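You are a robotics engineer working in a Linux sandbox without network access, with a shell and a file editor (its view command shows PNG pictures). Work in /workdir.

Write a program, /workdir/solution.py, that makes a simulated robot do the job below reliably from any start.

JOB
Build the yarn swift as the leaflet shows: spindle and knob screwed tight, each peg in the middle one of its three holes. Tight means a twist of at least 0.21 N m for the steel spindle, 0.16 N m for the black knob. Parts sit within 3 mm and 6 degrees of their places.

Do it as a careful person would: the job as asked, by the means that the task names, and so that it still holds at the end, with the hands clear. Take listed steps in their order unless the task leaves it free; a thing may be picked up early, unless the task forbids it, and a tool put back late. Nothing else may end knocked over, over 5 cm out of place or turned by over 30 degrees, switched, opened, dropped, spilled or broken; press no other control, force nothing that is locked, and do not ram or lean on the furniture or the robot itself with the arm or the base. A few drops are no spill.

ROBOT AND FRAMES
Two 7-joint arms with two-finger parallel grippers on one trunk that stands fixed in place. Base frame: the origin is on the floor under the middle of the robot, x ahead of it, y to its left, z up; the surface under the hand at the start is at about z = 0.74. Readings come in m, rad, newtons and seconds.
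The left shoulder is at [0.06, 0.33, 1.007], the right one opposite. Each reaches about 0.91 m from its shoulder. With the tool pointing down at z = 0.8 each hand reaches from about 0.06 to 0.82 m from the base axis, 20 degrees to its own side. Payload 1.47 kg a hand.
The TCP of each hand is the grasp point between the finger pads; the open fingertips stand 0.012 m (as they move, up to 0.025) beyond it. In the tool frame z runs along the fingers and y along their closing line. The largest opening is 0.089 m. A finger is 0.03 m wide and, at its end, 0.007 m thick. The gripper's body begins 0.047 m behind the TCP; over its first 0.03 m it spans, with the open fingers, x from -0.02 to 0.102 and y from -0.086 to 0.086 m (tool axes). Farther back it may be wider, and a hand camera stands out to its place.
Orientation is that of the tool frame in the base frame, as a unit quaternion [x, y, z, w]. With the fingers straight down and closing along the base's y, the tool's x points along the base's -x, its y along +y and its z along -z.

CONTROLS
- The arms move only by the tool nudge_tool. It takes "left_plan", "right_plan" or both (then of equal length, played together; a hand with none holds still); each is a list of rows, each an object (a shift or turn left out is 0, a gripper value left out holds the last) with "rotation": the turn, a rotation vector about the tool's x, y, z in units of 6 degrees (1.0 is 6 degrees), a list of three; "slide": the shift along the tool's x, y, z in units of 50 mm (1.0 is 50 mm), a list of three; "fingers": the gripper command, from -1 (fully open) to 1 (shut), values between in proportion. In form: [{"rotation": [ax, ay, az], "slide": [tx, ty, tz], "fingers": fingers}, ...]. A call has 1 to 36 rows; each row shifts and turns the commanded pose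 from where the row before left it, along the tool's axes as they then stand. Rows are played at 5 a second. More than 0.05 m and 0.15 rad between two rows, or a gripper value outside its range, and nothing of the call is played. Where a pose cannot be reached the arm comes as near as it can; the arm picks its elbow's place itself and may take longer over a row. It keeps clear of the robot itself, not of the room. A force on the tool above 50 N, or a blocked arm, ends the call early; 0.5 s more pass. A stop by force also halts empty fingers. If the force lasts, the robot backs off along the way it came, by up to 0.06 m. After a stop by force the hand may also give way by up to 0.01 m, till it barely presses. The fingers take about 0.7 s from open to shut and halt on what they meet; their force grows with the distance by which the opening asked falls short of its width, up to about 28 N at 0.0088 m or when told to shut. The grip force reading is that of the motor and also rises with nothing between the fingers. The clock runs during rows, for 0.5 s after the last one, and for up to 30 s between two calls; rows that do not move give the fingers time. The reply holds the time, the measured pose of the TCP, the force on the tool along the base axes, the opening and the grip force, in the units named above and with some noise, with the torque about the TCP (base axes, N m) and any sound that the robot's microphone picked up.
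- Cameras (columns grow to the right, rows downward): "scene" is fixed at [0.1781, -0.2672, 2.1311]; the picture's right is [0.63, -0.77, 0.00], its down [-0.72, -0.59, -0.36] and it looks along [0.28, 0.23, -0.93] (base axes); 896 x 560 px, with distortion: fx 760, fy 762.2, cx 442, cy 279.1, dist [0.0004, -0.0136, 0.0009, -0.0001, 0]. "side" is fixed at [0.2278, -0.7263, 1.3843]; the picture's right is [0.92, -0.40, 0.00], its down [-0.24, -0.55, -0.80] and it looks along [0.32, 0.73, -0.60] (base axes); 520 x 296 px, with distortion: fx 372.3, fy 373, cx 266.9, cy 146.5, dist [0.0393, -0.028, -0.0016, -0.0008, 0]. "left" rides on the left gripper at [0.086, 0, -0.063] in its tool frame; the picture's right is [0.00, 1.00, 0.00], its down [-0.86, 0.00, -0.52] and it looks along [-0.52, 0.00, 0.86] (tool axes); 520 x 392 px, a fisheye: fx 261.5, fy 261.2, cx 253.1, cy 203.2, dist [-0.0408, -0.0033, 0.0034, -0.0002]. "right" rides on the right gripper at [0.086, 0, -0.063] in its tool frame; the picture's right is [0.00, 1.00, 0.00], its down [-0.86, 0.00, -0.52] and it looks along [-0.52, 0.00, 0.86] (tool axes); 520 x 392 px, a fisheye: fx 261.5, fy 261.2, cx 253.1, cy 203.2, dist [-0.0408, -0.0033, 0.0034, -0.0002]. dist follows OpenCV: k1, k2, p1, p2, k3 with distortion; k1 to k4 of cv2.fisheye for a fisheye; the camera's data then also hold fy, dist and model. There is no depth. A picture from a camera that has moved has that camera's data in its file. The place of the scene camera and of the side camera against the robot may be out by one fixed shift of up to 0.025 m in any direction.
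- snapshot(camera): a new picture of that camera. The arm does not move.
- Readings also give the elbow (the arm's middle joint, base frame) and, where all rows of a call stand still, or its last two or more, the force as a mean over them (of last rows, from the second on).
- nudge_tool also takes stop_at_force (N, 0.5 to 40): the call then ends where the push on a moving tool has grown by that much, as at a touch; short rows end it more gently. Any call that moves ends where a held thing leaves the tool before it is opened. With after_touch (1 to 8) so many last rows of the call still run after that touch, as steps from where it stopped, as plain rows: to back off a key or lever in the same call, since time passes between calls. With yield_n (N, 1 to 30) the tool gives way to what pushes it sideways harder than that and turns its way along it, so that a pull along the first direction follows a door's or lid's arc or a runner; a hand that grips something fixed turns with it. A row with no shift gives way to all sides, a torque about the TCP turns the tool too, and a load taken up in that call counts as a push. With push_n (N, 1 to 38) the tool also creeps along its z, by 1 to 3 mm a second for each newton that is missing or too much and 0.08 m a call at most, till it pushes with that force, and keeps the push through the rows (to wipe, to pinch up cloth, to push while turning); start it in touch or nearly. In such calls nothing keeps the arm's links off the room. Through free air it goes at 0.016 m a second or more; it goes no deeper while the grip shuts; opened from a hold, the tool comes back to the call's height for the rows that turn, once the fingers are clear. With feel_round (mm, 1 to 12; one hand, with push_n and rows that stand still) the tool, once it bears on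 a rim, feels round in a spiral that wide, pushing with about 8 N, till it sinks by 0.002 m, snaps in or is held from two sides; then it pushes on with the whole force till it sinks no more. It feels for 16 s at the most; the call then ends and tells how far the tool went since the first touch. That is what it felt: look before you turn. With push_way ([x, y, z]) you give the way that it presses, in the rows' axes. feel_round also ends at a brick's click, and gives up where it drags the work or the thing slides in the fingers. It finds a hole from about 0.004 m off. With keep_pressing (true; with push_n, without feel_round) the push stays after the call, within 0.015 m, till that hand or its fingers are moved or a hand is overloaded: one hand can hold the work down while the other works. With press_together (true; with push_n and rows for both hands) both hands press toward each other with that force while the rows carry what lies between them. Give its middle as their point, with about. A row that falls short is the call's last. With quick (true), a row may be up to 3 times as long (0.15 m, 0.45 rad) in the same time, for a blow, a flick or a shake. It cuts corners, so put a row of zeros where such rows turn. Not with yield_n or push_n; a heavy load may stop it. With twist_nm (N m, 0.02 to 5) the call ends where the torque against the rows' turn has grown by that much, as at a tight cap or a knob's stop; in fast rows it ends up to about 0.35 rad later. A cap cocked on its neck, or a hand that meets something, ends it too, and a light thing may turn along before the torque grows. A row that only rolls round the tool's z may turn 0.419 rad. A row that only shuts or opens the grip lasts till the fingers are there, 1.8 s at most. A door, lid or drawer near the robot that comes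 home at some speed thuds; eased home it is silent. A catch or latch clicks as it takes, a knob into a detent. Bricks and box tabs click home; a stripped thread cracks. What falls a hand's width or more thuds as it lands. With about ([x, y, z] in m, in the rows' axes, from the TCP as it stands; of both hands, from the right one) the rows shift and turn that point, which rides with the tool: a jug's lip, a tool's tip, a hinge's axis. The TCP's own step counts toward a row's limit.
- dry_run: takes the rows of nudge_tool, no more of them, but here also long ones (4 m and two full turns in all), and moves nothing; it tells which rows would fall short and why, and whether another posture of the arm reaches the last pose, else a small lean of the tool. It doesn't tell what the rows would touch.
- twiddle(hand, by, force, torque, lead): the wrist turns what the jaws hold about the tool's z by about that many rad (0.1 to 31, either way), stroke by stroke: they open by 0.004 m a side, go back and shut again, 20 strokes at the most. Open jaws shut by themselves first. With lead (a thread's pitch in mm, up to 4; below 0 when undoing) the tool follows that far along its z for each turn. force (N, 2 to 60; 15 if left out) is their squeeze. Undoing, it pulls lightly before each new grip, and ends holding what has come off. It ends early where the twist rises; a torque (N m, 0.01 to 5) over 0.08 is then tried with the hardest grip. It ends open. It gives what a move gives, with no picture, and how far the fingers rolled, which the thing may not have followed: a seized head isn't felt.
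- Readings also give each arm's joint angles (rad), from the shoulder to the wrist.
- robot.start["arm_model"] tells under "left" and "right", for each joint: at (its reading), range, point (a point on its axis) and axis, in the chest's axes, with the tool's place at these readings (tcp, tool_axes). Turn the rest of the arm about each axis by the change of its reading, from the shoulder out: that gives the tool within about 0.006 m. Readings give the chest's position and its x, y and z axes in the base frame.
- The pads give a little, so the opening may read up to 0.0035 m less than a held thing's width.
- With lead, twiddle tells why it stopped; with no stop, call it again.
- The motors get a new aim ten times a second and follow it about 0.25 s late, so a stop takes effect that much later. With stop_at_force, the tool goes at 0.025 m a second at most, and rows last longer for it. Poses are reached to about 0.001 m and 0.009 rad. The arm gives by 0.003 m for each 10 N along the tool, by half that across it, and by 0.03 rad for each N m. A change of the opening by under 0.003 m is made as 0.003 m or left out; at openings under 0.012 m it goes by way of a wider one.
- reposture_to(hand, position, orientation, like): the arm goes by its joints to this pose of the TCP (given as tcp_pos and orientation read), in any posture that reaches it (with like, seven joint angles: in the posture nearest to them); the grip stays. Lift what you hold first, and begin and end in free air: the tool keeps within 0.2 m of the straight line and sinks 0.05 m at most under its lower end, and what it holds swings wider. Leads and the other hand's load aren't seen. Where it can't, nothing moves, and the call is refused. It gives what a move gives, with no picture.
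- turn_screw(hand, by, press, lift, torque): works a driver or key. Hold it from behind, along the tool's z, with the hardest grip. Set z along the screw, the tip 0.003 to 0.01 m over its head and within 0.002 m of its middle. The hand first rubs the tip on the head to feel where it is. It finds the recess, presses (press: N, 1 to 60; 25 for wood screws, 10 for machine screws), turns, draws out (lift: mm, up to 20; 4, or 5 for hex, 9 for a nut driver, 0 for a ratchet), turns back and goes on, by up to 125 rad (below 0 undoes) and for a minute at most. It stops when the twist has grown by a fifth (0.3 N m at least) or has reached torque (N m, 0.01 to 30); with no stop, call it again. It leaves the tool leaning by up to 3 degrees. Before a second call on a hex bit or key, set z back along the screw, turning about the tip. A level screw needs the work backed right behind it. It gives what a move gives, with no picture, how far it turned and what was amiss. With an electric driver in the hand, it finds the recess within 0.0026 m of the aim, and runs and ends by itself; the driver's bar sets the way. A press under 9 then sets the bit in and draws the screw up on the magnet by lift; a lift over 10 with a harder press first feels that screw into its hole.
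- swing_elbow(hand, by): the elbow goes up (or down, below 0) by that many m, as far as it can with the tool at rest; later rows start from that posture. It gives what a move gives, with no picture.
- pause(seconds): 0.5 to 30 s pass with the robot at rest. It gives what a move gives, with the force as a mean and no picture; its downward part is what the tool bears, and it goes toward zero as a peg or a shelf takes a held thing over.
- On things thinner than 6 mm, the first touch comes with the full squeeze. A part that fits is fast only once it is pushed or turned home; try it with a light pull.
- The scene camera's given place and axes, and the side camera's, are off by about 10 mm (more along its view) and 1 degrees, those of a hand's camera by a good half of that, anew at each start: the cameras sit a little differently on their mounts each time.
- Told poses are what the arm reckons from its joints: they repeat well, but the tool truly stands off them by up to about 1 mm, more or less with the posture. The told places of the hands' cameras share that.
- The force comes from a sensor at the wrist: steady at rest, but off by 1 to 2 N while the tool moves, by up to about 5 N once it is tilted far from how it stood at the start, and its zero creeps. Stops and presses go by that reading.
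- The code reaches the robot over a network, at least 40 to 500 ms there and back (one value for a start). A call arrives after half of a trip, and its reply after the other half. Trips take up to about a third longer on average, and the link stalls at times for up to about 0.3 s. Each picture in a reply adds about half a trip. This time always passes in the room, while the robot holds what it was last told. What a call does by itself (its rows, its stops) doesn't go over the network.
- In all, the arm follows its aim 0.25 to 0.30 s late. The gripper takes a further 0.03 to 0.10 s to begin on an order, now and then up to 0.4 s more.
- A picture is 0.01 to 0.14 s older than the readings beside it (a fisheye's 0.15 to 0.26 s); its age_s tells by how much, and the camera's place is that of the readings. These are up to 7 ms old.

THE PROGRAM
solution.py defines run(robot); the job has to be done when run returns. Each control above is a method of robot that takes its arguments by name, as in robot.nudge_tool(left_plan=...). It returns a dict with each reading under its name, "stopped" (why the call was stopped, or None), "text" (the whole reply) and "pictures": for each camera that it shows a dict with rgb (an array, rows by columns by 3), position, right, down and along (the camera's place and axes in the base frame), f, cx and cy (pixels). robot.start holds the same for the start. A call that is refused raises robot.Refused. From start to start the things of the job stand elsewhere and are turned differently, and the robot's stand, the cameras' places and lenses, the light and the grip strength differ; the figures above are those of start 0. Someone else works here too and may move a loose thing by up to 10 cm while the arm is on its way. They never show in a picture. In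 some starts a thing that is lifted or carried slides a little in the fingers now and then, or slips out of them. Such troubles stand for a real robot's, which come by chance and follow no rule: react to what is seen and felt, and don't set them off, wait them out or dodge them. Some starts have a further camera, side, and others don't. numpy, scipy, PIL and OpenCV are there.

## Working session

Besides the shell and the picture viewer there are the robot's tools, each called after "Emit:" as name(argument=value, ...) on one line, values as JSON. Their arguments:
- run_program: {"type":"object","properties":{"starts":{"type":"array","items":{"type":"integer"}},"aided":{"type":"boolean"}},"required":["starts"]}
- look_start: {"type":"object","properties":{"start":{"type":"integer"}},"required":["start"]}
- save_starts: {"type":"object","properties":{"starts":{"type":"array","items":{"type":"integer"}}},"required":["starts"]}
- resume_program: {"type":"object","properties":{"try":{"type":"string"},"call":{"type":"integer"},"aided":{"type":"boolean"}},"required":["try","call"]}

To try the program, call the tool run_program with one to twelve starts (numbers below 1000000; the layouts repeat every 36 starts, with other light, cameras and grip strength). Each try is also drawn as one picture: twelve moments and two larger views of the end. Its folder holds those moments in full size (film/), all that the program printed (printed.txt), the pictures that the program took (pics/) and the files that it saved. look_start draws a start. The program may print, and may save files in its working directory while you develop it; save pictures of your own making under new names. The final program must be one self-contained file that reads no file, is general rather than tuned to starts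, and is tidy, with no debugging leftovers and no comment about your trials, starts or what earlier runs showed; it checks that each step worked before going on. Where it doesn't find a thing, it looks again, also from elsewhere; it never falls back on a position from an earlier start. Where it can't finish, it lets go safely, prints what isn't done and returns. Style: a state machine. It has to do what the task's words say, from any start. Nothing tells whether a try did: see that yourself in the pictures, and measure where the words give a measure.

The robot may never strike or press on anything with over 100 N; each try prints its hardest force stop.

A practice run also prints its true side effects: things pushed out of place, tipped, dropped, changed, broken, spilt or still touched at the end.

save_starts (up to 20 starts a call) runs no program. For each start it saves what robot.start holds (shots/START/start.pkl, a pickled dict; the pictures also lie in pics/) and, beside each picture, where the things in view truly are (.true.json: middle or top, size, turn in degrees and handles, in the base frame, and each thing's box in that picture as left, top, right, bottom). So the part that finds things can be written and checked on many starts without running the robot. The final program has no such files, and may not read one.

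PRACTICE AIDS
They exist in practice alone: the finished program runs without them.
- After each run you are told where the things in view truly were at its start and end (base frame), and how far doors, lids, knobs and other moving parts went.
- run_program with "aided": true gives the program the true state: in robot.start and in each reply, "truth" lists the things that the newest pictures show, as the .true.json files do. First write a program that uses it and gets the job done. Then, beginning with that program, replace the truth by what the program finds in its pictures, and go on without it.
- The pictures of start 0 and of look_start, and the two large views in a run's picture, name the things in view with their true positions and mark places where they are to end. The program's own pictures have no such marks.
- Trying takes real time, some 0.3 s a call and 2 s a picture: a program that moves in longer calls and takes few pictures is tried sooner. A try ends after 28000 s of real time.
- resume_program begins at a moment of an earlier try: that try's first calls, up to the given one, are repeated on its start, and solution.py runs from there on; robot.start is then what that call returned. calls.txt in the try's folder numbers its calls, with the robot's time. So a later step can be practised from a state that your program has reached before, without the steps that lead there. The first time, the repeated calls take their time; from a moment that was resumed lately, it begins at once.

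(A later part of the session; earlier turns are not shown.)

```bash
cd /workdir; cat src/g_machine.py
```

```text
# ---------------------------------------------------------------------------------------------
# The state machine
# ---------------------------------------------------------------------------------------------

class State(Enum):
    SURVEY = auto()
    NEXT_STEP = auto()
    CLEAR_WAY = auto()
    TURN_ARMS = auto()
    FETCH = auto()
    HAND_OVER = auto()
    MOUNT = auto()
    SCREW = auto()
    PRESS = auto()
    CHECK = auto()
    TIGHTEN = auto()
    INSPECT = auto()
    RECOVER = auto()
    SEARCH = auto()
    SET_DOWN = auto()
    GIVE_UP = auto()
    DONE = auto()


PEG_STATION = 115 * DEG
PEG_SLACK = 3.5 * MM
MOST_MISHAPS, MOST_STATES = 12, 100


class Builder(Hands):
    """Each state is the method of its name, which gives the next state."""

    def __init__(self, robot):
        super().__init__(robot)
        self.step = STEPS[0]
        self.transfer = self.fitter = None
        self.turning = 0.0
        self.mishaps, self.states = Counter(), Counter()
        self.interrupted = State.SURVEY
        self.trouble_spot = None

    def run(self, state=State.SURVEY):
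        while state is not State.DONE:
            self.states[self.step] += 1
            if self.states[self.step] > MOST_STATES:
                state = State.GIVE_UP
            mark(self, state)  #DEV
            try:
                state = getattr(self, f"on_{state.name.lower()}")()
            except Mishap as mishap:
                print(f"{self.step.name}: {mishap}")
                note("MISHAP", mishap)  #DEV
                self.mishaps[self.step] += 1
                self.failures[self.attempt] += 1
                if state not in (State.RECOVER, State.SEARCH):
                    self.interrupted, self.trouble_spot = state, self.spot_of(mishap)
                state = State.RECOVER if self.mishaps[self.step] <= MOST_MISHAPS else State.GIVE_UP

    def on_survey(self):
        rig, self.scene = self.rig, Scene()
        for hand in HANDS:
            rig.reposture(hand, self.parking(hand))
        views, bars = self.survey(), []
        for kind in BARS:
            bars += [part(kind, guess) for guess in candidates(kind, np.eye(4), views, bars, WHOLE_TABLE, TABLE, 1)]
        rig.mounts = calibrate(views, bars, rig.mounts)
        self.scene.loose = [body for body in bars if judge(body, views, bars)]
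        if not self.find_all(views):
            return State.GIVE_UP
        self.scene.lay_out(views)
        return State.NEXT_STEP

    def further_views(self):
        """Yields more and more views, each lot with the place it is of: the block, the whole table, then its parts from close by."""
        scene = self.scene
        if self.loads:
            self.on_set_down()
        if "block" in scene.fixtures and {"peg", "spindle"} & set(scene.missing([])):
            place = scene.fixtures["block"].middle + 0.04 * UP
            yield self.look_at(place, 2), place
        self.park_both()
        yield self.survey(), self.trouble_spot
        for x, y in itertools.product((0.62, 0.4), (-0.25, 0.0, 0.25)):
            place = np.array([x, y, TABLE + 0.04])
            yield self.look_at(place, 2), place

    def find_all(self, views):
        """Takes stock, and looks from elsewhere as long as something is missing. True if the step can go on."""
        for more, place in itertools.chain([([], self.trouble_spot)], self.further_views()):
            views += more
            missing = self.scene.take_stock(views, list(self.carried().values()), place)
            note("missing", missing)  #DEV
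            if not missing:
                return True
        print("Not found: " + ", ".join(missing))
        at_hand = self.step.kind not in missing or any(body.kind == self.step.kind for body in self.scene.loose)
        return at_hand and not {"swift", "block"} & set(missing)

    def peg_hand(self):
        return "left" if self.scene.fixtures["block"].place[1] > self.scene.swift.centre[1] else "right"

    def peg_turn(self, step):
        """How far the arms must turn, clockwise where it is far, to bring a peg's hole to its station."""
        swift = self.scene.swift
        angle = SIDE[self.peg_hand()] * PEG_STATION - bearing(swift.seat(step)[:3, 3] - swift.centre)
        return wrap(angle + 135 * DEG) - 135 * DEG

    def arms_offset(self):
        """How far the arms must turn to stand to the feet as in the leaflet."""
        yaws = self.scene.swift.yaws
        return wrap(yaws["beech foot"] + STEP["beech arm"].angle - yaws["beech arm"] + 60 * DEG, np.pi) - 60 * DEG

    def on_next_step(self):
        scene, swift = self.scene, self.scene.swift
        for step in swift.fitted:
            if step.torque and step not in swift.tight:
                self.step = step
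                if swift.fitted[step] > PITCH:
                    return State.SCREW
                self.turning = wrap(self.arms_offset(), np.pi / 2) if step.kind == "knob" else 0.0
                return State.TURN_ARMS if abs(self.turning) > 6 * DEG else State.TIGHTEN
        for step, gap in swift.fitted.items():
            if step.kind == "peg" and gap > PEG_SLACK and self.mishaps[step] < 4:
                self.step, self.turning = step, self.peg_turn(step)
                return State.TURN_ARMS if abs(self.turning) > 20 * DEG else State.PRESS
        pending = swift.pending()
        if not pending:
            self.turning = self.arms_offset()
            return State.TURN_ARMS if abs(self.turning) > 3 * DEG else State.INSPECT
        if any(map(scene.adopt, pending if pending[0].kind == "peg" else pending[:1])):
            return State.NEXT_STEP
        self.step = pending[0]
        if self.step.kind == "peg":
            self.step = max(pending, key=self.peg_turn)
            self.turning = self.peg_turn(self.step)
            if abs(self.turning) > 20 * DEG:
                return State.TURN_ARMS
        return State.CLEAR_WAY if scene.in_the_way(swift, self.step) else State.FETCH

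    def free_spots(self, planner, body, for_both):
        """Yields poses on free spots for each of the part's attitudes, the usual one first."""
        room = FEET_ROOM if body.kind in ("spacer", "spindle", "beech arm", "walnut foot") else ARMS_ROOM
        for attitude in ATTITUDES[body.kind]:
            yield planner.free_spots(body, attitude, self.scene.area, self.scene.swift.centre, room + 0.012, for_both)

    def plan_aside(self, body, for_both=False):
        """A transfer that lays the part on a free spot, as near as can be to its usual attitude."""
        planner, grips = self.planner(targets=[body]), GRIPS[body.kind] + LEANING_GRIPS.get(body.kind, [])
        transfers = (planner.carry(body, grips, np.eye(4), spots) for spots in self.free_spots(planner, body, for_both))
        return next(filter(None, transfers), None)

    def lay_aside(self, body, transfer):
        self.pick(body, transfer.take)
        self.scene.loose.append(self.put_down(transfer.give, np.eye(4)))

    def on_clear_way(self):
        for body in sorted(self.scene.in_the_way(self.scene.swift, self.step), key=lambda body: body.shape.radius):
            if transfer := self.plan_aside(body):
                note("aside", body.kind, transfer.take.hand, transfer.cost, transfer.give.variant[:2, 3])  #DEV
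                self.lay_aside(body, transfer)
                return State.NEXT_STEP
        raise Mishap("the parts in the way cannot be moved")

    def mounting(self):
        """The pose at which the step's part is let go or begins to turn, and what the hand must be able to do there."""
        step = self.step
        options = {"rise": step.entry - step.home + 0.03}
        if step.torque:
            options["sequel"] = lambda tool: [tool @ turn(z=angle) for angle in np.arange(0.5, 4.1, 0.5)]
        return moved(self.scene.swift.seat(step), step.drive * UP * bool(step.torque)), options

    def plan_fetch(self, body):
        planner, (seat, options) = self.planner(targets=[body]), self.mounting()
        grips = [grip for grip in GRIPS[body.kind] if grip.mounts]
        hands = [self.peg_hand()] if body.kind == "peg" else HANDS
        return (planner.carry(body, grips, seat, symmetries(body.kind), hands, **options)
                or planner.hand_over(body, grips, seat, symmetries(body.kind), hands, **options))

    def on_fetch(self):
        """Takes up the step's part. Where no grip suits, it is laid out anew, or else a neighbour of it."""
        bodies = self.scene.parts_for(self.step)
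        if not bodies:
            raise Mishap(f"the {self.step.kind} is missing")
        for body in bodies + self.scene.neighbours(bodies[0]):
            if transfer := body in bodies and self.plan_fetch(body):
                note("plan", transfer.take.hand, transfer.give.hand, transfer.take.cost, transfer.take.grip.cost, transfer.give.cost, transfer.take.opening * 1000)  #DEV
                self.transfer = transfer
                self.pick(body, transfer.take)
                return State.HAND_OVER if transfer.receiver else State.MOUNT
            if transfer := self.plan_aside(body, for_both=True):
                note("regrasp", body.kind, transfer.take.hand, transfer.cost, transfer.take.grip.cost, transfer.give.variant[:2, 3])  #DEV
                self.lay_aside(body, transfer)
                return State.NEXT_STEP
        raise Mishap(f"there is no way to grip the {self.step.kind}", bodies[0].middle)

    def on_hand_over(self):
        self.hand_over(self.transfer)
        return State.MOUNT

    def on_mount(self):
        step, swift, (hand,) = self.step, self.scene.swift, self.loads
        self.fitter, (seat, options) = hand, self.mounting()
        give = self.planner(hand).stance(hand, self.loads[hand].grip, seat, symmetries(step.kind), False, **options)
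        if give is None:
            raise Mishap("the hand cannot take it to its place")
        if step is STEPS[0]:
            self.put_down(give, seat)
            swift.add(step)
        elif step.kind == "peg":
            self.hold_arm(OTHER[hand])
            self.let_in(hand, step, give.variant)
            del self.loads[hand]
            swift.add(step, step.drive)
            return State.PRESS
        else:
            self.let_in(hand, step, give.variant)
            swift.add(step, step.drive)
            if step.torque:
                return State.SCREW
            self.release(hand, give.opening)
        return State.CHECK

    def on_screw(self):
        step, swift = self.step, self.scene.swift
        if not self.loads:
            stance = self.planner(targets=[step.name]).hold(
                HANDS, GRIPS[step.kind][:1], swift.bodies()[step.name].pose, symmetries(step.kind), **self.mounting()[1])
            if stance is None:
                raise Mishap(f"there is no way to reach the {step.kind}")
            self.park(OTHER[stance.hand])
            part_pose = self.reach_swift(stance, step.name)
            self.shut(stance.hand, stance.grip.width)
            self.take_up(stance, swift.bodies()[step.name], part_pose)
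        (self.fitter, load), = self.loads.items()
        self.screw_in(self.fitter, step)
        self.release(self.fitter, load.grip.width + 0.022)
        return State.CHECK

    def on_press(self):
        step, swift = self.step, self.scene.swift
        hand = self.fitter = self.peg_hand()
        if not self.anchors:
            self.park(hand)
            self.hold_arm(OTHER[hand])
            stance = self.planner(hand, [step.name]).hold([hand], GRIPS["peg"][:1], swift.bodies()[step.name].pose, symmetries("peg"))
            if stance is None:
                raise Mishap("there is no way to reach the peg")
            self.reach_swift(stance, step.name)
        swift.add(step, self.press(hand, swift.seat(step)))
        self.release(hand, 0.04, 0.09 * UP)
        self.release(OTHER[hand])
        if swift.fitted[step] > PEG_SLACK:
            raise Mishap("it does not go home")
        return State.CHECK

    def hold_arm(self, hand):
        """Grips the far end of the arm that takes the peg, so that it cannot tip."""
        swift, step = self.scene.swift, self.step
        arm = swift.bodies()[step.on].pose
        stance = self.planner(hand, ROTOR).hold([hand], ARM_HOLDS, arm, [turn(z=step.angle + np.pi)])
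        if stance is None:
            raise Mishap("there is no way to hold the arm")
        self.hold_swift(stance, step.on)

    def on_check(self):
        view = self.rig.look(self.fitter)
        self.sight_swift([view])
        self.confirm(self.step, [view])
        self.failures.clear()
        return State.NEXT_STEP

    def confirm(self, step, views):
        """Makes sure that a fitted part is at its place."""
        swift = self.scene.swift
        body = swift.bodies()[step.name]
        match = fit(body, views, self.scene.bodies(but=[step.name]), (0.7, 0.7, 3, 0, 0, 0), reaches=(5, 4, 3, 3))
        truth_note(self.rig, body)  #DEV
        note("check", step.name, (match.body.place - body.place) * 1000, match.share, match.count, match.shown)  #DEV
        if match.refuted or (match and step.kind in BARS and (match.body.place - body.place)[2] > 5 * MM):
            del swift.fitted[step]
            raise Mishap(f"the {step.name} is not at its place")

    def plan_tightening(self):
        """A stance that holds a foot, the foot's name, and a stance of the other hand that turns the screw."""
        step, swift, arms, holds, best = self.step, self.scene.swift, self.rig.arms, [], (np.inf,)
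        bodies, grips = swift.bodies(), COLLAR_HOLDS if step.kind == "spindle" else GRIPS["knob"][:1]
        for name in FEET:
            planner = self.planner(targets=[name])
            holds += [(holder, name) for hand, grip, end in itertools.product(HANDS, FOOT_HOLDS, symmetries(name))
                      if (holder := planner.stance(hand, grip, bodies[name].pose, [end]))]
        for holder, name in sorted(holds, key=lambda hold: hold[0].cost):
            if holder.cost + 2.0 > best[0]:
                break
            holding = Body("gripper", gripper(holder.opening), holder.tool(bodies[name].pose))
            beside = cKDTree(arms[holder.hand].span(holding.pose))
            hand = OTHER[holder.hand]
            worker = self.planner(targets=[step.name], extra=[holding]).hold(
                [hand], grips, bodies[step.name].pose, symmetries(step.kind),
                sequel=lambda tool: arc(tool, swift.centre, -TIGHTENING_STROKE, 0.27),
                penalty=lambda tool: 30 * max(0.28 - beside.query(arms[hand].span(tool))[0].min(), 0))
            if worker and holder.cost + worker.cost < best[0]:
                best = holder.cost + worker.cost, holder, name, worker
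        if len(best) == 1:
            raise Mishap("there is no way to hold the feet")
        note("tighten plan", best[0], len(holds))  #DEV
        return best[1:]

    def on_tighten(self):
        holder, foot, worker = self.plan_tightening()
        self.park(worker.hand)
        self.hold_swift(holder, foot)
        twist = self.tighten(worker, self.step)
        self.scene.swift.locate([self.rig.look(worker.hand)], self.scene.around_swift())
        self.park(worker.hand)
        self.release(holder.hand)
        if twist < self.step.torque:
            raise Mishap("it does not get tight")
        print(f"{self.step.name}: tightened with {twist:.2f} N m")
        self.scene.swift.add(self.step)
        self.scene.swift.tight.add(self.step)
        return State.NEXT_STEP

    def on_turn_arms(self):
        swift, planner = self.scene.swift, self.planner(targets=ROTOR)
        bodies = swift.bodies()
        for angle in self.turning * np.array([1, 0.5, 0.25]):
            stances = {name: planner.hold(HANDS, ARM_HOLDS, bodies[name].pose, symmetries(name),
                                          sequel=lambda tool: arc(tool, swift.centre, angle, 0.15)) for name in ARMS}
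            if name := min(filter(stances.get, stances), key=lambda name: stances[name].cost, default=None):
                break
        else:
            raise Mishap("there is no way to turn the arms")
        stance = stances[name]
        note("turn", name, stance.hand, stance.cost, np.degrees(angle))  #DEV
        self.park(OTHER[stance.hand])
        yaw = swift.yaws[name]
        self.hold_swift(stance, name)
        angle += yaw - swift.yaws[name]
        self.turn_about(stance.hand, swift.centre, angle, 0.08)
        note("turned", self.rig.force(stance.hand))  #DEV
        swift.spin(ARMS, angle)
        self.release(stance.hand)
        self.sight_swift([self.rig.look(stance.hand)])
        return State.NEXT_STEP

    def on_inspect(self):
        views = self.look_at(self.scene.swift.centre + 0.1 * UP, 2)
        self.sight_swift(views)
        for step in STEPS[-5:]:
            self.confirm(step, views)
        self.park_both()
        self.report()
        return State.DONE

    def park_both(self, but=()):
        for hand in sorted(set(HANDS) - set(but), key=lambda hand: -self.rig.pose(hand)[2, 3]):
            self.park(hand)

    def free_hands(self):
        """Lifts a load out of the work, then lets go of whatever else is held."""
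        for hand in sorted(set(HANDS) - self.parked, key=lambda hand: hand not in self.loads):
            self.back_off(hand)

    def spot_of(self, mishap):
        busy = list(self.loads) or set(HANDS) - self.parked or HANDS
        x, y, _ = np.mean([self.rig.pose(hand)[:3, 3] for hand in busy], 0) if mishap.place is None else mishap.place
        return np.array([x, y, TABLE + 0.04])

    def on_recover(self):
        self.free_hands()
        self.park_both(but=self.loads)
        return State.SURVEY if self.interrupted is State.SURVEY else State.SEARCH

    def on_search(self):
        swift, views = self.scene.swift, self.look_at(self.trouble_spot, 2 if self.loads else 3)
        if not self.find_all(views):
            return State.GIVE_UP
        if self.step in swift.fitted and self.interrupted in (State.MOUNT, State.SCREW, State.PRESS, State.CHECK):
            self.confirm(self.step, nearest(views, swift.bodies()[self.step.name].middle, 3))
        if not self.loads:
            if not swift.fitted:
                self.scene.swift = self.scene.choose_site()
            return State.NEXT_STEP
        if self.interrupted not in (State.HAND_OVER, State.MOUNT, State.SCREW) or self.mishaps[self.step] % 3 == 0:
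            return State.SET_DOWN
        return State.HAND_OVER if self.interrupted is State.HAND_OVER else State.MOUNT

    def on_set_down(self):
        """Lays the load on a free spot: as it usually lies if the hand can, else as it is held."""
        (hand, load), = self.loads.items()
        body, planner = self.carried()[hand], self.planner(hand)
        grip = Grip(inverse(load.body.pose), load.grip.width, 0.0, False)
        as_held = planner.free_spots(body, pose(body.pose[:3, :3]), self.scene.area, self.scene.swift.centre, ARMS_ROOM, True)
        for spots in itertools.chain(self.free_spots(planner, body, True), [as_held]):
            if stance := planner.stance(hand, grip, np.eye(4), spots, False):
                self.scene.loose.append(self.put_down(stance, np.eye(4)))
                return State.NEXT_STEP
        raise Mishap(f"there is no room to lay the {body.kind} down")

    def on_give_up(self):
        for action in (self.free_hands, lambda: self.loads and self.on_set_down(), self.park_both):
            try:
                action()
            except Mishap as mishap:
                print(f"while letting go: {mishap}")
        self.report()
        return State.DONE

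    def report(self):
        swift = self.scene.swift or Swift(None, 0.0)
        undone = [f"{step.name} not fitted" for step in swift.pending()]
        undone += [f"{step.name} not tight" for step in swift.fitted if step.torque and step not in swift.tight]
        undone += [f"{step.name} not home" for step, gap in swift.fitted.items() if gap > PEG_SLACK]
        undone += ["the finished swift not found again"] * swift.lost
        print("Not done: " + "; ".join(undone) if undone else "The swift is built.")


def run(robot):
    Builder(robot).run()
```

```bash
cd /workdir; cat src/c_arms.py; cat src/e_scene.py
```

```text
# ---------------------------------------------------------------------------------------------
# The arms
# ---------------------------------------------------------------------------------------------

ROW_SHIFT, ROW_TURN, ROW_ROLL = 0.05, 0.14, 0.41
WRIST, WRIST_CRANK, ARM_LENGTH = np.array([0, 0, -0.247]), 0.076, 0.645
STILL = {"slide": [0.0, 0.0, 0.0]}


class Mishap(Exception):
    """A step did not go as planned. place: where to look for the trouble, if not under the hands."""

    def __init__(self, text, place=None):
        super().__init__(text)
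        self.place = place


def attitude_of(tool):
    """The tool's heading, and the rotation vector that swings it away from pointing straight down."""
    swing = unit(np.cross(-UP, tool[:3, 2])) * np.arccos(np.clip(-tool[2, 2], -1, 1))
    return bearing(-(turn(*-swing) @ tool)[:3, 0]), swing


class Arm:
    """One arm's kinematics. Its twist is the last joint's share of the tool's heading."""

    def __init__(self, start, hand):
        model = start["arm_model"][hand]
        chest = pose(np.array(start["chest axes"]).T, start["chest position"])
        self.side = SIDE[hand]
        self.zero, self.limits = np.array(model["at"]), np.array(model["range"])
        self.pivots = apply(chest, model["point"])
        self.axes = unit(np.array(model["axis"]) @ chest[:3, :3].T)
        self.home = chest @ pose(np.array(model["tool_axes"]).T, model["tcp"])

    def azimuth(self, place):
        return bearing(place - self.pivots[0])

    def twist(self, tool):
        return wrap(attitude_of(tool)[0] - self.azimuth(tool[:3, 3]) - np.pi)

    def upright(self, place, twist=0.0):
        """The pose at this place that points straight down."""
        return moved(pointing_down(self.azimuth(place) + np.pi + twist), place)

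    def strain(self, tool):
        """A cost for how awkward the pose is."""
        tilt = np.pi - lean(tool)
        if tilt > 95 * DEG or self.side * tool[1, 3] < -0.22 or (twist := abs(self.twist(tool))) > 155 * DEG:
            return np.inf
        wrist = norm((apply(tool, WRIST) - self.pivots[0])[:2])
        return (twist / (100 * DEG)) ** 4 + (tilt / (45 * DEG)) ** 2 + 2 * wrist + 40 * max(wrist - 0.66, 0)

    def drawn_in(self, tool):
        """The pose, brought toward the shoulder if the arm is too short for it."""
        way = apply(tool, WRIST) - self.pivots[0]
        excess = np.hypot(norm(np.cross(way, tool[:3, 2])) - WRIST_CRANK, way @ tool[:3, 2]) - ARM_LENGTH
        return moved(tool, -1.1 * max(excess, 0) * unit(way * [1, 1, 0]))

    def span(self, tool):
        """Points on the way from the shoulder to the wrist, seen from above."""
        return np.linspace(self.pivots[0], apply(tool, WRIST), 24)[:, :2]

    def forward(self, angles):
        """The tool's pose, and each joint's pivot and axis."""
        chain, pivots, axes = np.eye(4), [], []
        for pivot, axis, angle in zip(self.pivots, self.axes, angles - self.zero):
            pivots.append(apply(chain, pivot))
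            axes.append(chain[:3, :3] @ axis)
            step = turn(*axis * angle)
            step[:3, 3] = pivot - step[:3, :3] @ pivot
            chain = chain @ step
        return chain @ self.home, np.array(pivots), np.array(axes)

    def solve(self, goal):
        """Joint angles with the elbow up that reach the pose with room to spare, or None."""
        angles = np.array([-self.side * self.azimuth(goal[:3, 3]), 0.3, 0, 1.6, 0, 1.2, self.side * self.twist(goal)])
        low, high = self.limits[:, 0] + [0.1, 0.1, 0.1, 0.4, 0.1, 0.1, 0.2], self.limits[:, 1] - 0.2
        for _ in range(30):
            tool, pivots, axes = self.forward(angles)
            error = np.r_[(goal - tool)[:3, 3], 0.3 * cv2.Rodrigues(goal[:3, :3] @ tool[:3, :3].T)[0].ravel()]
            if norm(error) < 1 * MM:
                return angles
            slopes = np.vstack([np.cross(axes, tool[:3, 3] - pivots).T, 0.3 * axes.T])
            step = slopes.T @ np.linalg.solve(slopes @ slopes.T + 4e-4 * np.eye(6), error)
            angles = np.clip(angles + step * min(1, 0.4 / np.abs(step).max()), low, high)
        return None

    def reaches(self, *poses):
        return all(np.isfinite(self.strain(tool)) and self.solve(tool) is not None for tool in poses)


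def straight(start, goal, step):
    """Poses on the straight way to the goal, a row apart."""
    way, rotation = (goal - start)[:3, 3], rotation_between(start, goal)
    count = int(max(norm(way) / step, norm(rotation) / ROW_TURN)) + 1
    return [moved(start @ turn(*rotation * k / count), way * k / count) for k in range(1, count + 1)]


def arc(start, centre, angle, step=ROW_TURN):
    """Poses that turn about the upright line through centre, a row apart."""
    count = int(abs(angle) / step) + 1
    return [turned_about(start, centre, angle * k / count) for k in range(1, count + 1)]


def fingers_row(opening):
    return {"fingers": float(np.clip(1 - 2 * opening / WIDEST, -1, 1))}


class Rig:
    """The robot's controls in terms of poses, and its latest readings."""

    def __init__(self, robot):
        self.robot, self.readings = robot, robot.start
        self.arms = {hand: Arm(robot.start, hand) for hand in HANDS}
        self.mounts = {hand: told_mount(robot.start["pictures"][hand], self.pose(hand)) for hand in HANDS}

    def pose(self, hand):
        return pose(Rotation.from_quat(self.readings[f"{hand}_orientation"]).as_matrix(), self.readings[f"{hand}_tcp_pos"])

    def opening(self, hand):
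        return self.readings[f"{hand}_gripper_width"]

    def force(self, hand):
        return np.array(self.readings[f"{hand}_contact_force"])

    def torque(self, hand, centre):
        """The torque on the tool about the upright line through centre."""
        return self.readings[f"{hand}_moment"][2] + np.cross(self.pose(hand)[:3, 3] - centre, self.force(hand))[2]

    def has_drifted(self, hand):
        """Whether the arm's posture is far from the usual one for its pose."""
        usual = self.arms[hand].solve(self.pose(hand))
        return usual is not None and np.abs(usual - self.readings[f"{hand}_joint angles"]).max() > 0.8

    def gripper(self, hand):
        return Body("gripper", gripper(self.opening(hand)), self.pose(hand))

    def call(self, control, **arguments):
        """Runs a control. True if it stopped at the force or torque that was asked for."""
        try:
            self.readings = getattr(self.robot, control)(**arguments)
        except self.robot.Refused as refusal:
            raise Mishap(f"{control} was refused: {refusal}") from refusal
        stopped = self.readings["stopped"]
        if stopped and "asked" not in stopped:
            raise Mishap(stopped)
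        return bool(stopped)

    def play(self, hand, rows, **options):
        return any(self.call("nudge_tool", **{f"{hand}_plan": rows[first:first + 36]}, **options)
                   for first in range(0, len(rows), 36))

    def rows(self, hand, path):
        """The rows that take the tool through the poses, one for each unless it is too far."""
        start = self.pose(hand)
        path = [step for a, b in itertools.pairwise([start] + path) for step in straight(a, b, 0.048)]
        return [{"slide": ((inverse(a) @ b)[:3, 3] / ROW_SHIFT).tolist(),
                 "rotation": (rotation_between(a, b) / (6 * DEG)).tolist()}
                for a, b in itertools.pairwise([start] + path)]

    def move(self, hand, goal, step=0.03, rest=0, **options):
        """Goes straight to the goal and rests there for so many rows."""
        return self.play(hand, self.rows(hand, straight(self.pose(hand), goal, step)) + [STILL] * rest, **options)

    def shift_both(self, places, step, **options):
        """Shifts both hands together, each to its place."""
        ways = {hand: places[hand] - self.pose(hand)[:3, 3] for hand in HANDS}
        shares = np.linspace(0, 1, int(max(map(norm, ways.values())) / step) + 2)[1:]
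        return self.call("nudge_tool", **options, **{
            f"{hand}_plan": self.rows(hand, [moved(self.pose(hand), share * way) for share in shares]) + [STILL] * 2
            for hand, way in ways.items()})

    def is_at(self, hand, goal, distance, angle):
        now = self.pose(hand)
        return norm((goal - now)[:3, 3]) < distance and norm(rotation_between(now, goal)) < angle

    def move_exactly(self, hand, goal):
        for _ in range(3):
            self.move(hand, goal, 0.02, rest=2)
            if self.is_at(hand, goal, 0.45 * MM, 0.4 * DEG):
                break

    def reposture(self, hand, goal):
        angles = self.arms[hand].solve(goal)
        if angles is None:
            raise Mishap(f"the {hand} arm cannot reach its goal")
        self.call("reposture_to", hand=hand, position=goal[:3, 3].tolist(), like=angles.tolist(),
                  orientation=Rotation.from_matrix(goal[:3, :3]).as_quat().tolist())

    def set_fingers(self, hand, opening):
        self.play(hand, [fingers_row(opening)])

    def roll_rows(self, angle):
        count = int(abs(angle) / ROW_ROLL) + 1
        return [{"rotation": [0.0, 0.0, float(angle / count / (6 * DEG))]}] * count

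    def look(self, hand, covers=()):
        """A view from a hand that has come to rest. covers: what else is in the picture and to be left out."""
        picture = self.robot.snapshot(camera=hand)["pictures"][hand]
        return View(picture, hand, self.mounts[hand], [*map(self.gripper, HANDS), *covers])


# ---------------------------------------------------------------------------------------------
# The job and the table
# ---------------------------------------------------------------------------------------------

@dataclass(frozen=True)
class Step:
    """One part of the leaflet.

    home: the height of its underside when it is fitted; entry: that height where it first meets what
    takes it; drive: how much of the way is screwed or pressed; on: the part that takes it; along: the
    bar from which its angle is taken; torque: the twist at which it is tight.
    """
    name: str
    kind: str
    home: float
    entry: float
    on: str = None
    along: str = "beech foot"
    angle: float = 0.0
    radius: float = 0.0
    drive: float = 0.0
    torque: float = 0.0


STEPS = [
    Step("beech foot", "beech foot", 0.0, 0.0),
    Step("walnut foot", "walnut foot", 0.0, 26 * MM, "beech foot", angle=90 * DEG),
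    Step("spindle", "spindle", 5 * MM, 26 * MM, "walnut foot", drive=7 * MM, torque=0.21),
    Step("spacer", "spacer", 42 * MM, 113 * MM, "spindle"),
    Step("lower ring", "ring", 68 * MM, 113 * MM, "spindle"),
    Step("beech arm", "beech arm", 76 * MM, 113 * MM, "spindle", angle=45 * DEG),
    Step("walnut arm", "walnut arm", 76 * MM, 104 * MM, "spindle", "beech arm", 90 * DEG),
    Step("upper ring", "ring", 94 * MM, 113 * MM, "spindle"),
    Step("knob", "knob", 103 * MM, 113 * MM, "spindle", drive=8 * MM, torque=0.16),
    *(Step(f"peg {k + 1}", "peg", 79 * MM, 94 * MM, BARS[k % 2], BARS[k % 2], k // 2 * np.pi, PEG_RADIUS, 15 * MM)
      for k in range(4)),
]
STEP = {step.name: step for step in STEPS}
FEET_ROOM, ARMS_ROOM = 0.125, 0.19
SEARCH_ORDER = (*BARS, "block", "peg", "leaflet", "spacer", "ring", "knob", "spindle")


class Swift:
    """The swift as far as it is built: its centre, each bar's yaw, and how far each part is from home."""

    def __init__(self, centre, yaw):
        self.centre, self.yaws, self.fitted, self.tight = centre, {"beech foot": yaw}, {}, set()
        self.lost = False

    def pending(self):
        return [step for step in STEPS if step not in self.fitted]

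    def seat(self, step):
        yaw = self.yaws.get(step.kind, self.yaws.get(step.along, 0.0) + step.angle)
        return shift(*self.centre) @ turn(z=yaw) @ shift(step.radius, 0, step.home)

    def add(self, step, gap=0.0):
        if step.kind in BARS:
            self.yaws[step.kind] = bearing(self.seat(step)[:3, 0])
        self.fitted[step] = gap

    def bodies(self):
        return {step.name: part(step.kind, moved(self.seat(step), gap * UP)) for step, gap in self.fitted.items()}

    def spin(self, kinds, angle):
        for kind in set(kinds) & set(self.yaws):
            self.yaws[kind] += angle

    def likeliest_spin(self, kinds, views):
        """The turn of these bars at which the views show most of their wood."""
        angles, bodies = np.arange(-90, 90, 2) * DEG, self.bodies()
        covers = [bodies[kind] for kind in ARMS if kind in bodies and kind not in kinds]
        merit = -np.abs(angles)
        for body, view in itertools.product([bodies[kind] for kind in kinds], views):
            skin = body.skin()
            top = skin[skin[:, 2] > skin[:, 2].max() - MM][::2]
            points = np.array([apply(turned_about(np.eye(4), self.centre, angle), top) for angle in angles])
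            pixels = view.pixels(points)
            wood = sample(view.materials[body.shape.material] * view.open, pixels) * view.shows(pixels)
            for cover in covers:
                wood *= np.isinf(cover.cast(view.eye, unit(points - view.eye).reshape(-1, 3))).reshape(wood.shape)
            merit += wood.sum(1)
        return angles[merit.argmax()]

    def fit_cross(self, kinds, views, others):
        """The best fit of the arms or of the feet, which may have spun and shifted since they were seen."""
        def attempt(angle, reaches):
            first, *riders = [bodies[kind].at(turned_about(bodies[kind].pose, self.centre, angle)) for kind in kinds]
            return fit(first, views, others, LYING, reaches=(*reaches, 8, 5, 3, 3), riders=riders)

        bodies = self.bodies()
        others = others + [bodies[name] for name in bodies if name not in kinds]
        match = attempt(0.0, ())
        if match.share > 0.7:
            return match
        spin = self.likeliest_spin(kinds, views)
        return max(match, attempt(spin, ()), attempt(spin, (22, 14)), key=lambda m: m.share)

    def locate(self, views, others):
        """Refits the swift to the views. True if they bear it out."""
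        before, matches = (self.centre, dict(self.yaws)), []
        for kinds in filter(None, ([kind for kind in cross if STEP[kind] in self.fitted] for cross in (ARMS, FEET))):
            matches.append(match := self.fit_cross(kinds, views, others))
            note("cross", kinds[0], match.share, match.count, match.shown)  #DEV
            if match.share > 0.3 and match.count >= 12:
                self.spin(kinds, wrap(bearing(match.body.pose[:3, 0]) - self.yaws[kinds[0]]))
            if good := list(filter(None, matches)):
                self.centre = np.r_[np.average([m.body.place[:2] for m in good], 0, [m.count for m in good]), TABLE]
        if not any(matches) or any(match.refuted for match in matches):
            self.centre, self.yaws = before
            return False
        for kind in (kind for kind in BARS if STEP[kind] in self.fitted):
            bodies = self.bodies()
            if match := fit(bodies[kind], views, others + list(bodies.values()), (1, 1, 0, 0, 0, 1.5), reaches=(5, 3, 3)):
                self.yaws[kind] = bearing(match.body.pose[:3, 0])
        return True

    def search(self, views, others):
        """Looks for the swift around its last place; True if it is found."""
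        close, before = nearest(views, self.centre, 4), self.centre
        if self.locate(close, others):
            return True
        top = STEP["beech arm" if STEP["beech arm"] in self.fitted else "beech foot"]
        for guess in candidates(top.kind, np.eye(4), views, others, around(before, 0.32), TABLE + top.home, 4):
            self.centre = guess[:3, 3] - top.home * UP
            if self.locate(nearest(views, self.centre, 4), others):
                return True
        self.centre = before
        return False

    def recover(self, views, others):
        """Finds the lost swift again, if need be without the bar that was fitted last."""
        self.lost = not self.search(views, others)
        last = list(self.fitted)[-1]
        if self.lost and last.kind in BARS:
            gap = self.fitted.pop(last)
            if self.fitted and not self.search(views, others):
                self.fitted[last] = gap
            else:
                self.lost = False


class Scene:
    """All that is known to be on the table."""

    def __init__(self):
        self.loose, self.socketed, self.fixtures = [], {}, {}
        self.clutter = np.zeros((0, 3))
        self.area = self.swift = None

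    def around_swift(self):
        return self.loose + list(self.fixtures.values())

    def bodies(self, but=()):
        """Everything but the given loose parts and the fitted parts of the given names."""
        built = self.swift.bodies() if self.swift else {}
        return [body for body in self.around_swift() if body not in but] + [built[name] for name in built if name not in but]

    def move(self, body, new_pose):
        """Gives a thing a new pose; the pegs go with their block."""
        body.pose = new_pose
        for peg, socket in self.socketed.items():
            peg.pose = self.fixtures["block"].pose @ shift(*socket)

    def remove(self, body):
        """Forgets a loose part, or the block with the pegs in it."""
        if body.kind == "block":
            del self.fixtures["block"]
            for peg in list(self.socketed):
                self.remove(peg)
        else:
            self.loose.remove(body)
            self.socketed.pop(body, None)

    def avoid(self, body):
        """Keeps the place of this body free from now on."""
        self.clutter = np.vstack([self.clutter, body.skin()])

    def missing(self, carried):
        """The kinds of thing whose place is not known, one entry for each."""
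        wanted = Counter(["block", "leaflet"] + [step.kind for step in (self.swift.pending() if self.swift else STEPS)])
        wanted -= Counter(body.kind for body in self.around_swift() + carried)
        return ["swift"] * bool(self.swift and self.swift.lost) + sorted(wanted.elements(), key=SEARCH_ORDER.index)

    def take_stock(self, views, carried, place):
        """Brings the scene up to date with the views. Gives the kinds that are still missing.

        place: where a part may have fallen, or None.
        """
        if self.swift and self.swift.lost:
            self.swift.recover(views, self.around_swift())
        for body in [body for body in self.around_swift() if body.kind != "leaflet"]:
            if body in self.around_swift():
                self.verify(body, nearest(views, body.middle, 4, 0.45))
        for kind in self.missing(carried):
            if kind != "swift":
                self.find(kind, views, place)
        return self.missing(carried)

    def verify(self, body, views):
        """Refits a thing, or forgets it if it is gone."""
        match = fit(body, views, self.bodies(), STANDING if body in self.socketed else LYING, reaches=(5, 4, 3, 3))
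        if match.refuted:
            note("gone", body.kind, match.share, match.shown)  #DEV
            self.remove(body)
        elif match and body not in self.socketed:
            self.move(body, match.body.pose)

    def find(self, kind, views, place):
        """Searches for one missing thing and adds it to the scene."""
        known, block = self.bodies(), self.fixtures.get("block")
        if kind in ("block", "leaflet"):
            if found := (search_block if kind == "block" else search_leaflet)(views, known):
                self.fixtures[kind] = found
            return
        if kind == "peg" and block:
            sockets = [socket for socket in PEG_SOCKETS if socket not in self.socketed.values()]
            pegs = [part(kind, block.pose @ shift(*socket)) for socket in sockets]
            shares = [fit(peg, nearest(views, peg.middle, 5), known, STANDING, reaches=(4, 3)).share for peg in pegs]
            if max(shares, default=0) > 0.35:
                self.loose.append(pegs[np.argmax(shares)])
                self.socketed[self.loose[-1]] = sockets[np.argmax(shares)]
                return
        found = (kind == "spindle" and block and search_spindle_at(block, views, known)
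                 or search(kind, ATTITUDES[kind][:1], views, known))
        if place is not None and not (found and found.share > 0.85):
            rivals = [found, self.search_seats(kind, views, known), search(kind, ATTITUDES[kind][1:], views, known)]
            found, fallen = best_of(rivals, []), search_fallen(kind, views, known, place)
            note("rivals", [r and (np.round(r.body.middle * 1000), round(np.degrees(lean(r.body.pose))), round(r.share, 2), r.count) for r in rivals + [fallen]])  #DEV
            if fallen and not (found and found.share > 0.88 * fallen.share):
                found = fallen
        note("find", kind, found and found.body.middle * 1000, found and np.degrees(lean(found.body.pose)), found and found.share)  #DEV
        if found:
            self.loose.append(found.body)

    def search_seats(self, kind, views, known):
        """The best match for a part that has come to rest at, or over, its seat in the swift, or None."""
        steps = [step for step in self.swift.pending()[:4] if step.kind == kind] if self.swift else []
        notch = SHAPES[kind].middle[2] if kind in BARS else 0.0
        guesses = [part(kind, moved(self.swift.seat(step), height * UP))
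                   for step in steps for height in {0.0, notch, step.drive, step.entry - step.home}]
        return best_of([fit(guess, nearest(views, guess.middle, 4), known, (1, 1, 2, 2, 2, 3)) for guess in guesses], self.loose)

    def distance(self, body, place):
        """How near the part comes to the upright line through a place."""
        return norm((body.skin() - place)[:, :2]).min()

    def parts_for(self, step):
        """The loose parts that suit a step: those out of their sockets first, then the nearest."""
        return sorted((body for body in self.loose if body.kind == step.kind),
                      key=lambda body: (body in self.socketed, self.distance(body, self.swift.centre)))

    def neighbours(self, body):
        """The parts that lie close beside one, the closest first."""
        gaps = {other: -overlap(body, other) for other in self.loose if other is not body and other not in self.socketed}
        return sorted((other for other in gaps if gaps[other] < 0.025), key=gaps.get)

    def adopt(self, step):
        """Takes a loose part for fitted if it lies at the step's seat, or has only to be driven home. True if there is one."""
        for body in self.parts_for(step):
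            seat = part(step.kind, self.swift.seat(step))
            gap = np.clip((body.middle - seat.middle)[2], 0, step.drive)
            if seat.distance(body.skin() - gap * UP).max() < 3 * MM:
                self.remove(body)
                self.swift.add(step, gap)
                return True
        return False

    def in_the_way(self, swift, step):
        """The loose parts that must be moved before this step."""
        if STEPS.index(step) > STEPS.index(STEP["beech arm"]):
            return []
        room = ARMS_ROOM if step.kind == "beech arm" else FEET_ROOM
        seat = part("beech foot", swift.seat(STEPS[0]))
        return [body for body in self.loose if body.kind not in (step.kind, "peg") and
                (overlap(seat, body) > -0.03 if body.kind == "walnut foot" else self.distance(body, swift.centre) < room)]

    def lay_out(self, views):
        """Notes how far the table can be used and what else stands on it, and chooses the site.

        Toward the wall and on the right, where the floor can look like it, it is used as far as the parts lie.
        """
        self.clutter = search_clutter(views, self.bodies())
        parts = np.vstack([body.skin() for body in self.loose])
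        table = np.vstack([search_table(views), parts])
        self.area = np.array([[table[:, 0].min() + 0.04, parts[:, 1].min() + 0.015], [parts[:, 0].max(), table[:, 1].max() - 0.04]])
        self.swift = self.choose_site()
        note("site", self.swift.centre, np.degrees(self.swift.yaws["beech foot"]))  #DEV

    def choose_site(self):
        """The swift at a place that both hands reach well and that takes the least clearing."""
        foot = next(body for body in self.loose if body.kind == "beech foot")
        grid = np.mgrid[0.42:0.621:0.01, -0.16:0.161:0.01, TABLE:TABLE + 0.5].reshape(3, -1).T
        places = np.vstack([grid, foot.place])

        def distances(points):
            return cKDTree(points[:, :2]).query(places[:, :2])[0]

        costs = norm((places[:, :2] - [0.52, -0.02]) / [0.10, 0.13]) ** 2 + np.r_[np.ones(len(grid)), 0]
        costs[-1] += 100 * ((places[-1] < grid.min(0)) | (places[-1] > grid.max(0)))[:2].any()
        costs += 30 * np.maximum(self.area[0] + [0.14, 0.1] - places[:, :2], 0).sum(1)
        for body in self.fixtures.values():
            costs += 100 * np.maximum((0.15 if body.kind == "block" else 0.24) - distances(body.skin()), 0)
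        rings = []
        for body in self.loose:
            away = distances(body.skin())
            if body.kind == "peg":
                costs += 100 * np.maximum(0.20 - away, 0) + 10 * np.maximum(0.23 - away, 0)
            elif body.kind == "ring":
                rings.append(away)
            elif not body.kind.endswith("foot"):
                room = ARMS_ROOM if body.kind in ("walnut arm", "knob") else FEET_ROOM
                costs += (away < room + 0.004) * (1.5 if body.kind in BARS else 1.0)
            elif body is not foot:
                costs[:-1] += 1.2 * (away[:-1] < 0.07)
        costs += (np.sort(rings, 0) < np.array([[FEET_ROOM], [ARMS_ROOM]]) + 0.004).sum(0)
        if costs.argmin() == len(grid):
            return Swift(foot.place.copy(), bearing(foot.pose[:3, 0]))
        sites = [Swift(places[costs.argmin()], yaw * DEG) for yaw in (70, 160, 55, 145, 85, 175, 40, 130, 100, 10, 25, 115)]
        return min(sites, key=lambda swift: len(self.in_the_way(swift, STEPS[0])))
```

```bash
cd /workdir; cat src/a_geometry.py
```

```text
"""Builds the yarn swift: feet, spindle, spacer, rings, arms, knob and pegs, in the leaflet's order.

The hand cameras are calibrated on the parts themselves and every part is located by fitting its
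outline. Grasps and paths are checked against a model of the table top. A state machine runs the
steps; each step looks before it grips, checks its result, and is taken up again after a mishap.
"""
import itertools
from collections import Counter
from dataclasses import dataclass
from enum import Enum, auto
from functools import cached_property, lru_cache

import cv2
import numpy as np
from scipy.ndimage import map_coordinates
from scipy.spatial import cKDTree
from scipy.spatial.transform import Rotation

MM = 0.001
DEG = np.pi / 180
TABLE = 0.740
UP = np.array([0.0, 0.0, 1.0])
HANDS = ("left", "right")
SIDE = {"left": 1.0, "right": -1.0}
OTHER = {"left": "right", "right": "left"}
WIDEST = 0.0888
PITCH = 1.25 * MM


# ---------------------------------------------------------------------------------------------
# Poses (4 x 4 matrices)
# ---------------------------------------------------------------------------------------------

def pose(rotation=None, place=(0, 0, 0)):
    result = np.eye(4)
    if rotation is not None:
        result[:3, :3] = rotation
    result[:3, 3] = place
    return result


def shift(x=0.0, y=0.0, z=0.0):
    return pose(place=(x, y, z))


def turn(x=0.0, y=0.0, z=0.0):
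    """The pose that turns by the rotation vector (x, y, z)."""
    return pose(cv2.Rodrigues(np.array([x, y, z], float))[0])


def inverse(a):
    return pose(a[:3, :3].T, -a[:3, :3].T @ a[:3, 3])


def apply(a, points):
    return np.asarray(points, float) @ a[:3, :3].T + a[:3, 3]


def moved(a, step):
    """The pose shifted along the base axes."""
    return pose(a[:3, :3], a[:3, 3] + step)


def turned_about(a, centre, angle):
    """The pose turned about the upright line through centre."""
    return shift(*centre) @ turn(z=angle) @ shift(*-np.asarray(centre)) @ a


def rotation_between(a, b):
    """The rotation vector from pose a to pose b, in the axes of a."""
    return Rotation.from_matrix(a[:3, :3].T @ b[:3, :3]).as_rotvec()


def norm(v):
    return np.linalg.norm(v, axis=-1)


def unit(v):
    return v / (norm(v)[..., None] + 1e-12)


def level(angle):
    return np.array([np.cos(angle), np.sin(angle), 0.0])


def bearing(v):
    return np.arctan2(v[1], v[0])


def wrap(angle, period=2 * np.pi):
    return (angle + period / 2) % period - period / 2


def lean(a):
    """The angle between the pose's z axis and the vertical."""
    return np.arccos(np.clip(a[2, 2], -1, 1))


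def pointing_down(heading, tilt=0.0):
    """A tool pose whose camera looks along heading, its fingers tilted that way by tilt."""
    return turn(z=heading) @ turn(y=np.pi - tilt)


# ---------------------------------------------------------------------------------------------
# Shapes
# ---------------------------------------------------------------------------------------------

class Shape:
    """A union of boxes (x0, x1, y0, y1, z0, z1) and drums about z (radius, z0, z1), given in mm.

    Holes (x, y, z, radius, facing) are rims on faces that look up (1) or down (-1) along z.
    """

    def __init__(self, material, boxes=(), drums=(), holes=(), spacing=4.0):
        self.material = material
        self.boxes = np.array(boxes, float).reshape(-1, 3, 2) * MM
        self.drums = np.array(drums, float).reshape(-1, 3) * MM
        self.holes = np.array(holes, float).reshape(-1, 5) * [MM, MM, MM, MM, 1]
        self.spacing = spacing * MM
        self.hulls = [np.array(list(itertools.product(*box))) for box in self.boxes]
        self.hulls += [np.vstack([self.circle(r, z, 16)[0] for z in ends]) for r, *ends in self.drums]
        self.corners = np.vstack(self.hulls)
        self.middle = (self.corners.min(0) + self.corners.max(0)) / 2
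        self.radius = norm(self.corners - self.middle).max()

    @staticmethod
    def circle(radius, z, count):
        """Points on a circle about the z axis, and their tangents."""
        a = (np.arange(count) + 0.5) * 2 * np.pi / count
        return (np.c_[radius * np.cos(a), radius * np.sin(a), np.full(count, z)],
                np.c_[-np.sin(a), np.cos(a), np.zeros(count)])

    def steps(self, low, high, margin=0.0):
        return np.linspace(low + margin, high - margin, int((high - low) / self.spacing) + 2)

    @cached_property
    def skin(self):
        """Points all over the surface."""
        points = [np.array(np.meshgrid(*[self.steps(*span) for span in box])).reshape(3, -1).T
                  for box in self.boxes]
        points += [self.circle(radius, z, 20)[0] for r, *ends in self.drums
                   for z in self.steps(*ends) for radius in (r, r / 2)]
        points = np.vstack(points)
        return points[self.distance(points) > -0.2 * MM]

    @cached_property
    def edges(self):
        """Points on the sharp edges, their tangents, and which way a hole's rim faces (else 0)."""
        found = []
        for box, axis in itertools.product(self.boxes, range(3)):
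            spans = [self.steps(*span, 1.5 * MM) if k == axis else span for k, span in enumerate(box)]
            points = np.array(np.meshgrid(*spans)).reshape(3, -1).T
            found.append((points, np.tile(np.eye(3)[axis], (len(points), 1)), 0))
        for radius, *ends in self.drums:
            found += [(*self.circle(radius, z, int(8 + radius / (0.6 * MM))), 0) for z in ends]
        for x, y, z, radius, facing in self.holes:
            points, tangents = self.circle(radius, z, 16)
            found.append((points + [x, y, 0], tangents, facing))
        return (np.vstack([f[0] for f in found]), np.vstack([f[1] for f in found]),
                np.concatenate([np.full(len(f[0]), f[2]) for f in found]))

    def flanks(self, eye):
        """Points on the lines where the drums turn away from an eye."""
        points = [np.zeros((0, 3))]
        for radius, *ends in self.drums:
            if norm(eye[:2]) > 1.05 * radius:
                for side in (-1, 1):
                    rim = radius * level(bearing(eye) + side * np.arccos(radius / norm(eye[:2])))
                    points.append(rim + np.outer(self.steps(*ends, 1.0 * MM), UP))
        return np.vstack(points)

    def distance(self, points):
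        """The signed distance of each point from the shape."""
        best = np.full(len(points), np.inf)
        excess = [np.abs(points - box.mean(1)) - np.diff(box).T / 2 for box in self.boxes]
        excess += [np.c_[norm(points[:, :2]) - r, np.abs(points[:, 2] - (a + b) / 2) - (b - a) / 2]
                   for r, a, b in self.drums]
        for e in excess:
            best = np.minimum(best, norm(np.maximum(e, 0)) + np.minimum(e.max(1), 0))
        return best

    def cast(self, eye, rays):
        """How far along each ray the shape is hit; infinity for a miss."""
        rays = np.where(np.abs(rays) < 1e-9, 1e-9, rays)
        spans = []
        for box in self.boxes:
            a, b = (box[:, 0] - eye) / rays, (box[:, 1] - eye) / rays
            spans.append((np.minimum(a, b).max(1), np.maximum(a, b).min(1)))
        for radius, low, high in self.drums:
            flat = (rays[:, :2] ** 2).sum(1)
            centre = -(rays[:, :2] @ eye[:2]) / flat
            square = centre ** 2 - (eye[:2] @ eye[:2] - radius ** 2) / flat
            half = np.where(square > 0, np.sqrt(np.abs(square)), -1.0)
            a, b = (low - eye[2]) / rays[:, 2], (high - eye[2]) / rays[:, 2]
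            spans.append((np.maximum(centre - half, np.minimum(a, b)),
                          np.minimum(centre + half, np.maximum(a, b))))
        return np.min([np.where((near < far) & (near > 0), near, np.inf) for near, far in spans], 0)


def bar(material, length, width, height, notch_up, hole_places, hole_radius):
    """A bar with a half-lap notch in its middle."""
    x, y, gap = length / 2, width / 2, width / 2 + 0.5
    bridge = (0, height / 2) if notch_up else (height / 2, height)
    holes = [(0, 0, bridge[1], hole_radius, 1), (0, 0, bridge[0], hole_radius, -1)]
    for place, side in itertools.product(hole_places, (-1, 1)):
        holes += [(side * place, 0, height, hole_radius, 1), (side * place, 0, 0, hole_radius, -1)]
    return Shape(material, holes=holes, spacing=5.0, boxes=[
        (-x, -gap, -y, y, 0, height), (gap, x, -y, y, 0, height), (-gap, gap, -y, y, *bridge)])


def chamfered(radius, low, high):
    return [(radius, low + 1.3, high - 1.3), (radius - 1.3, low, high)]


def sleeve(material, radius, height, bore):
    return Shape(material, drums=chamfered(radius, 0, height), holes=[(0, 0, height, bore, 1), (0, 0, 0, bore, -1)])


# Each part's origin is the middle of its underside as it sits in the finished swift.
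SHAPES = {
    "beech foot": bar("beech", 200, 38, 26, True, (), 4.35),
    "walnut foot": bar("walnut", 200, 38, 26, False, (), 4.35),
    "beech arm": bar("beech", 330, 28, 18, True, (70, 110, 150), 4.2),
    "walnut arm": bar("walnut", 330, 28, 18, False, (70, 110, 150), 4.2),
    "spacer": sleeve("walnut", 13.6, 26, 4.3),
    "ring": sleeve("brass", 13.2, 8, 4.6),
    "spindle": Shape("steel", drums=[(3.8, 0, 21), *chamfered(14.6, 21, 37), (4, 37, 107), (3.2, 107, 108)], spacing=3.0),
    "knob": Shape("black", drums=[(8, 0, 6), (14.1, 6, 20)]),
    "peg": Shape("beech", drums=[(3.9, 0, 15), (7, 15, 86), (8.2, 86, 90.5), (5.8, 90.5, 93.5)]),
    "block": Shape("beech", boxes=[(-82.5, 82.5, -47.5, 47.5, 0, 26)], holes=[(55, 0, 26, 4.55, 1)], spacing=5.0),
    "leaflet": Shape("paper", boxes=[(0, 3, -210, 210, 0, 282)], spacing=5.5),
}
LEAFLET_LEAN = 20 * DEG
PEG_SOCKETS = [(x * MM, y * MM, 11 * MM) for x in (-50, 0) for y in (-25, 25)]
PEG_RADIUS = 110 * MM
FINGERTIPS = Shape("black", spacing=1.5, boxes=[
    (-x, x, *sorted((side * inner, side * outer)), -22, tip) for side in (-1, 1)
    for x, inner, outer, tip in ((14.2, 44.4, 46.4, 10.8), (15, 46.4, 52, 10.7))])


def fingertip(opening):
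    """How far the fingertips stand beyond the TCP; the fingers swing on links."""
    return np.sqrt(0.055 ** 2 - (0.035465 - (WIDEST - opening) / 2) ** 2) - 0.030039


@lru_cache(maxsize=None)
def gripper_shape(opening_mm):
    half, tip = opening_mm / 2, fingertip(opening_mm * MM) / MM
    boxes = [(-20, 30, -48, 48, -77, -47), (-38, 40, -48, 48, -150, -77), (-58, -33, -22, 22, -122, -78),
             (73, 110, -18, 18, -100, -62), (30, 85, -12, 12, -125, -85)]
    for side in (-1, 1):
        for x, inner, outer, low, high in ((15, 0, 7, tip - 12, tip), (15, 0, 12, tip - 45, tip - 12),
                                           (17, 0, 25, tip - 64, tip - 42), (18, 5, 42, -88, tip - 64)):
            boxes.append((-x, x, *sorted((side * (half + inner), side * (half + outer))), low, high))
    return Shape("black", boxes=boxes, drums=[(48, -270, -150)], spacing=10.0)


def gripper(opening):
    """The gripper with its camera and the wrist, in the tool frame."""
    return gripper_shape(int(round(min(max(opening, 0.0), WIDEST) / MM)))


@dataclass(eq=False)
class Body:
    """A shape at a pose. A part's kind is its key in SHAPES."""
    kind: str
    shape: Shape
    pose: np.ndarray

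    @property
    def place(self):
        return self.pose[:3, 3]

    @property
    def middle(self):
        return apply(self.pose, self.shape.middle)

    def at(self, new_pose):
        return Body(self.kind, self.shape, new_pose)

    def skin(self):
        return apply(self.pose, self.shape.skin)

    def distance(self, points):
        return self.shape.distance(apply(inverse(self.pose), points))

    def cast(self, eye, rays):
        return self.shape.cast(apply(inverse(self.pose), eye), rays @ self.pose[:3, :3])


def part(kind, part_pose):
    return Body(kind, SHAPES[kind], part_pose)


def resting(kind, attitude):
    """The pose of a part that lies in that attitude, its middle over the origin, on z = 0."""
    shape = SHAPES[kind]
    middle = apply(attitude, shape.middle)
    return shift(-middle[0], -middle[1], -apply(attitude, shape.corners)[:, 2].min()) @ attitude


# The ways in which each part can lie; the first is the usual one.
BAR_ATTITUDES = [np.eye(4), turn(x=np.pi), turn(x=np.pi / 2)]
ATTITUDES = {kind: BAR_ATTITUDES for kind in SHAPES if kind.endswith(("foot", "arm"))}
ATTITUDES.update({
    "spacer": [np.eye(4), turn(y=np.pi / 2)],
    "ring": [np.eye(4), turn(y=np.pi / 2)],
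    "knob": [np.eye(4), turn(y=np.pi), turn(y=np.pi / 2)],
    "spindle": [turn(y=98.5 * DEG), np.eye(4)],
    "peg": [turn(y=88.8 * DEG)],
    "block": [np.eye(4)],
})
```

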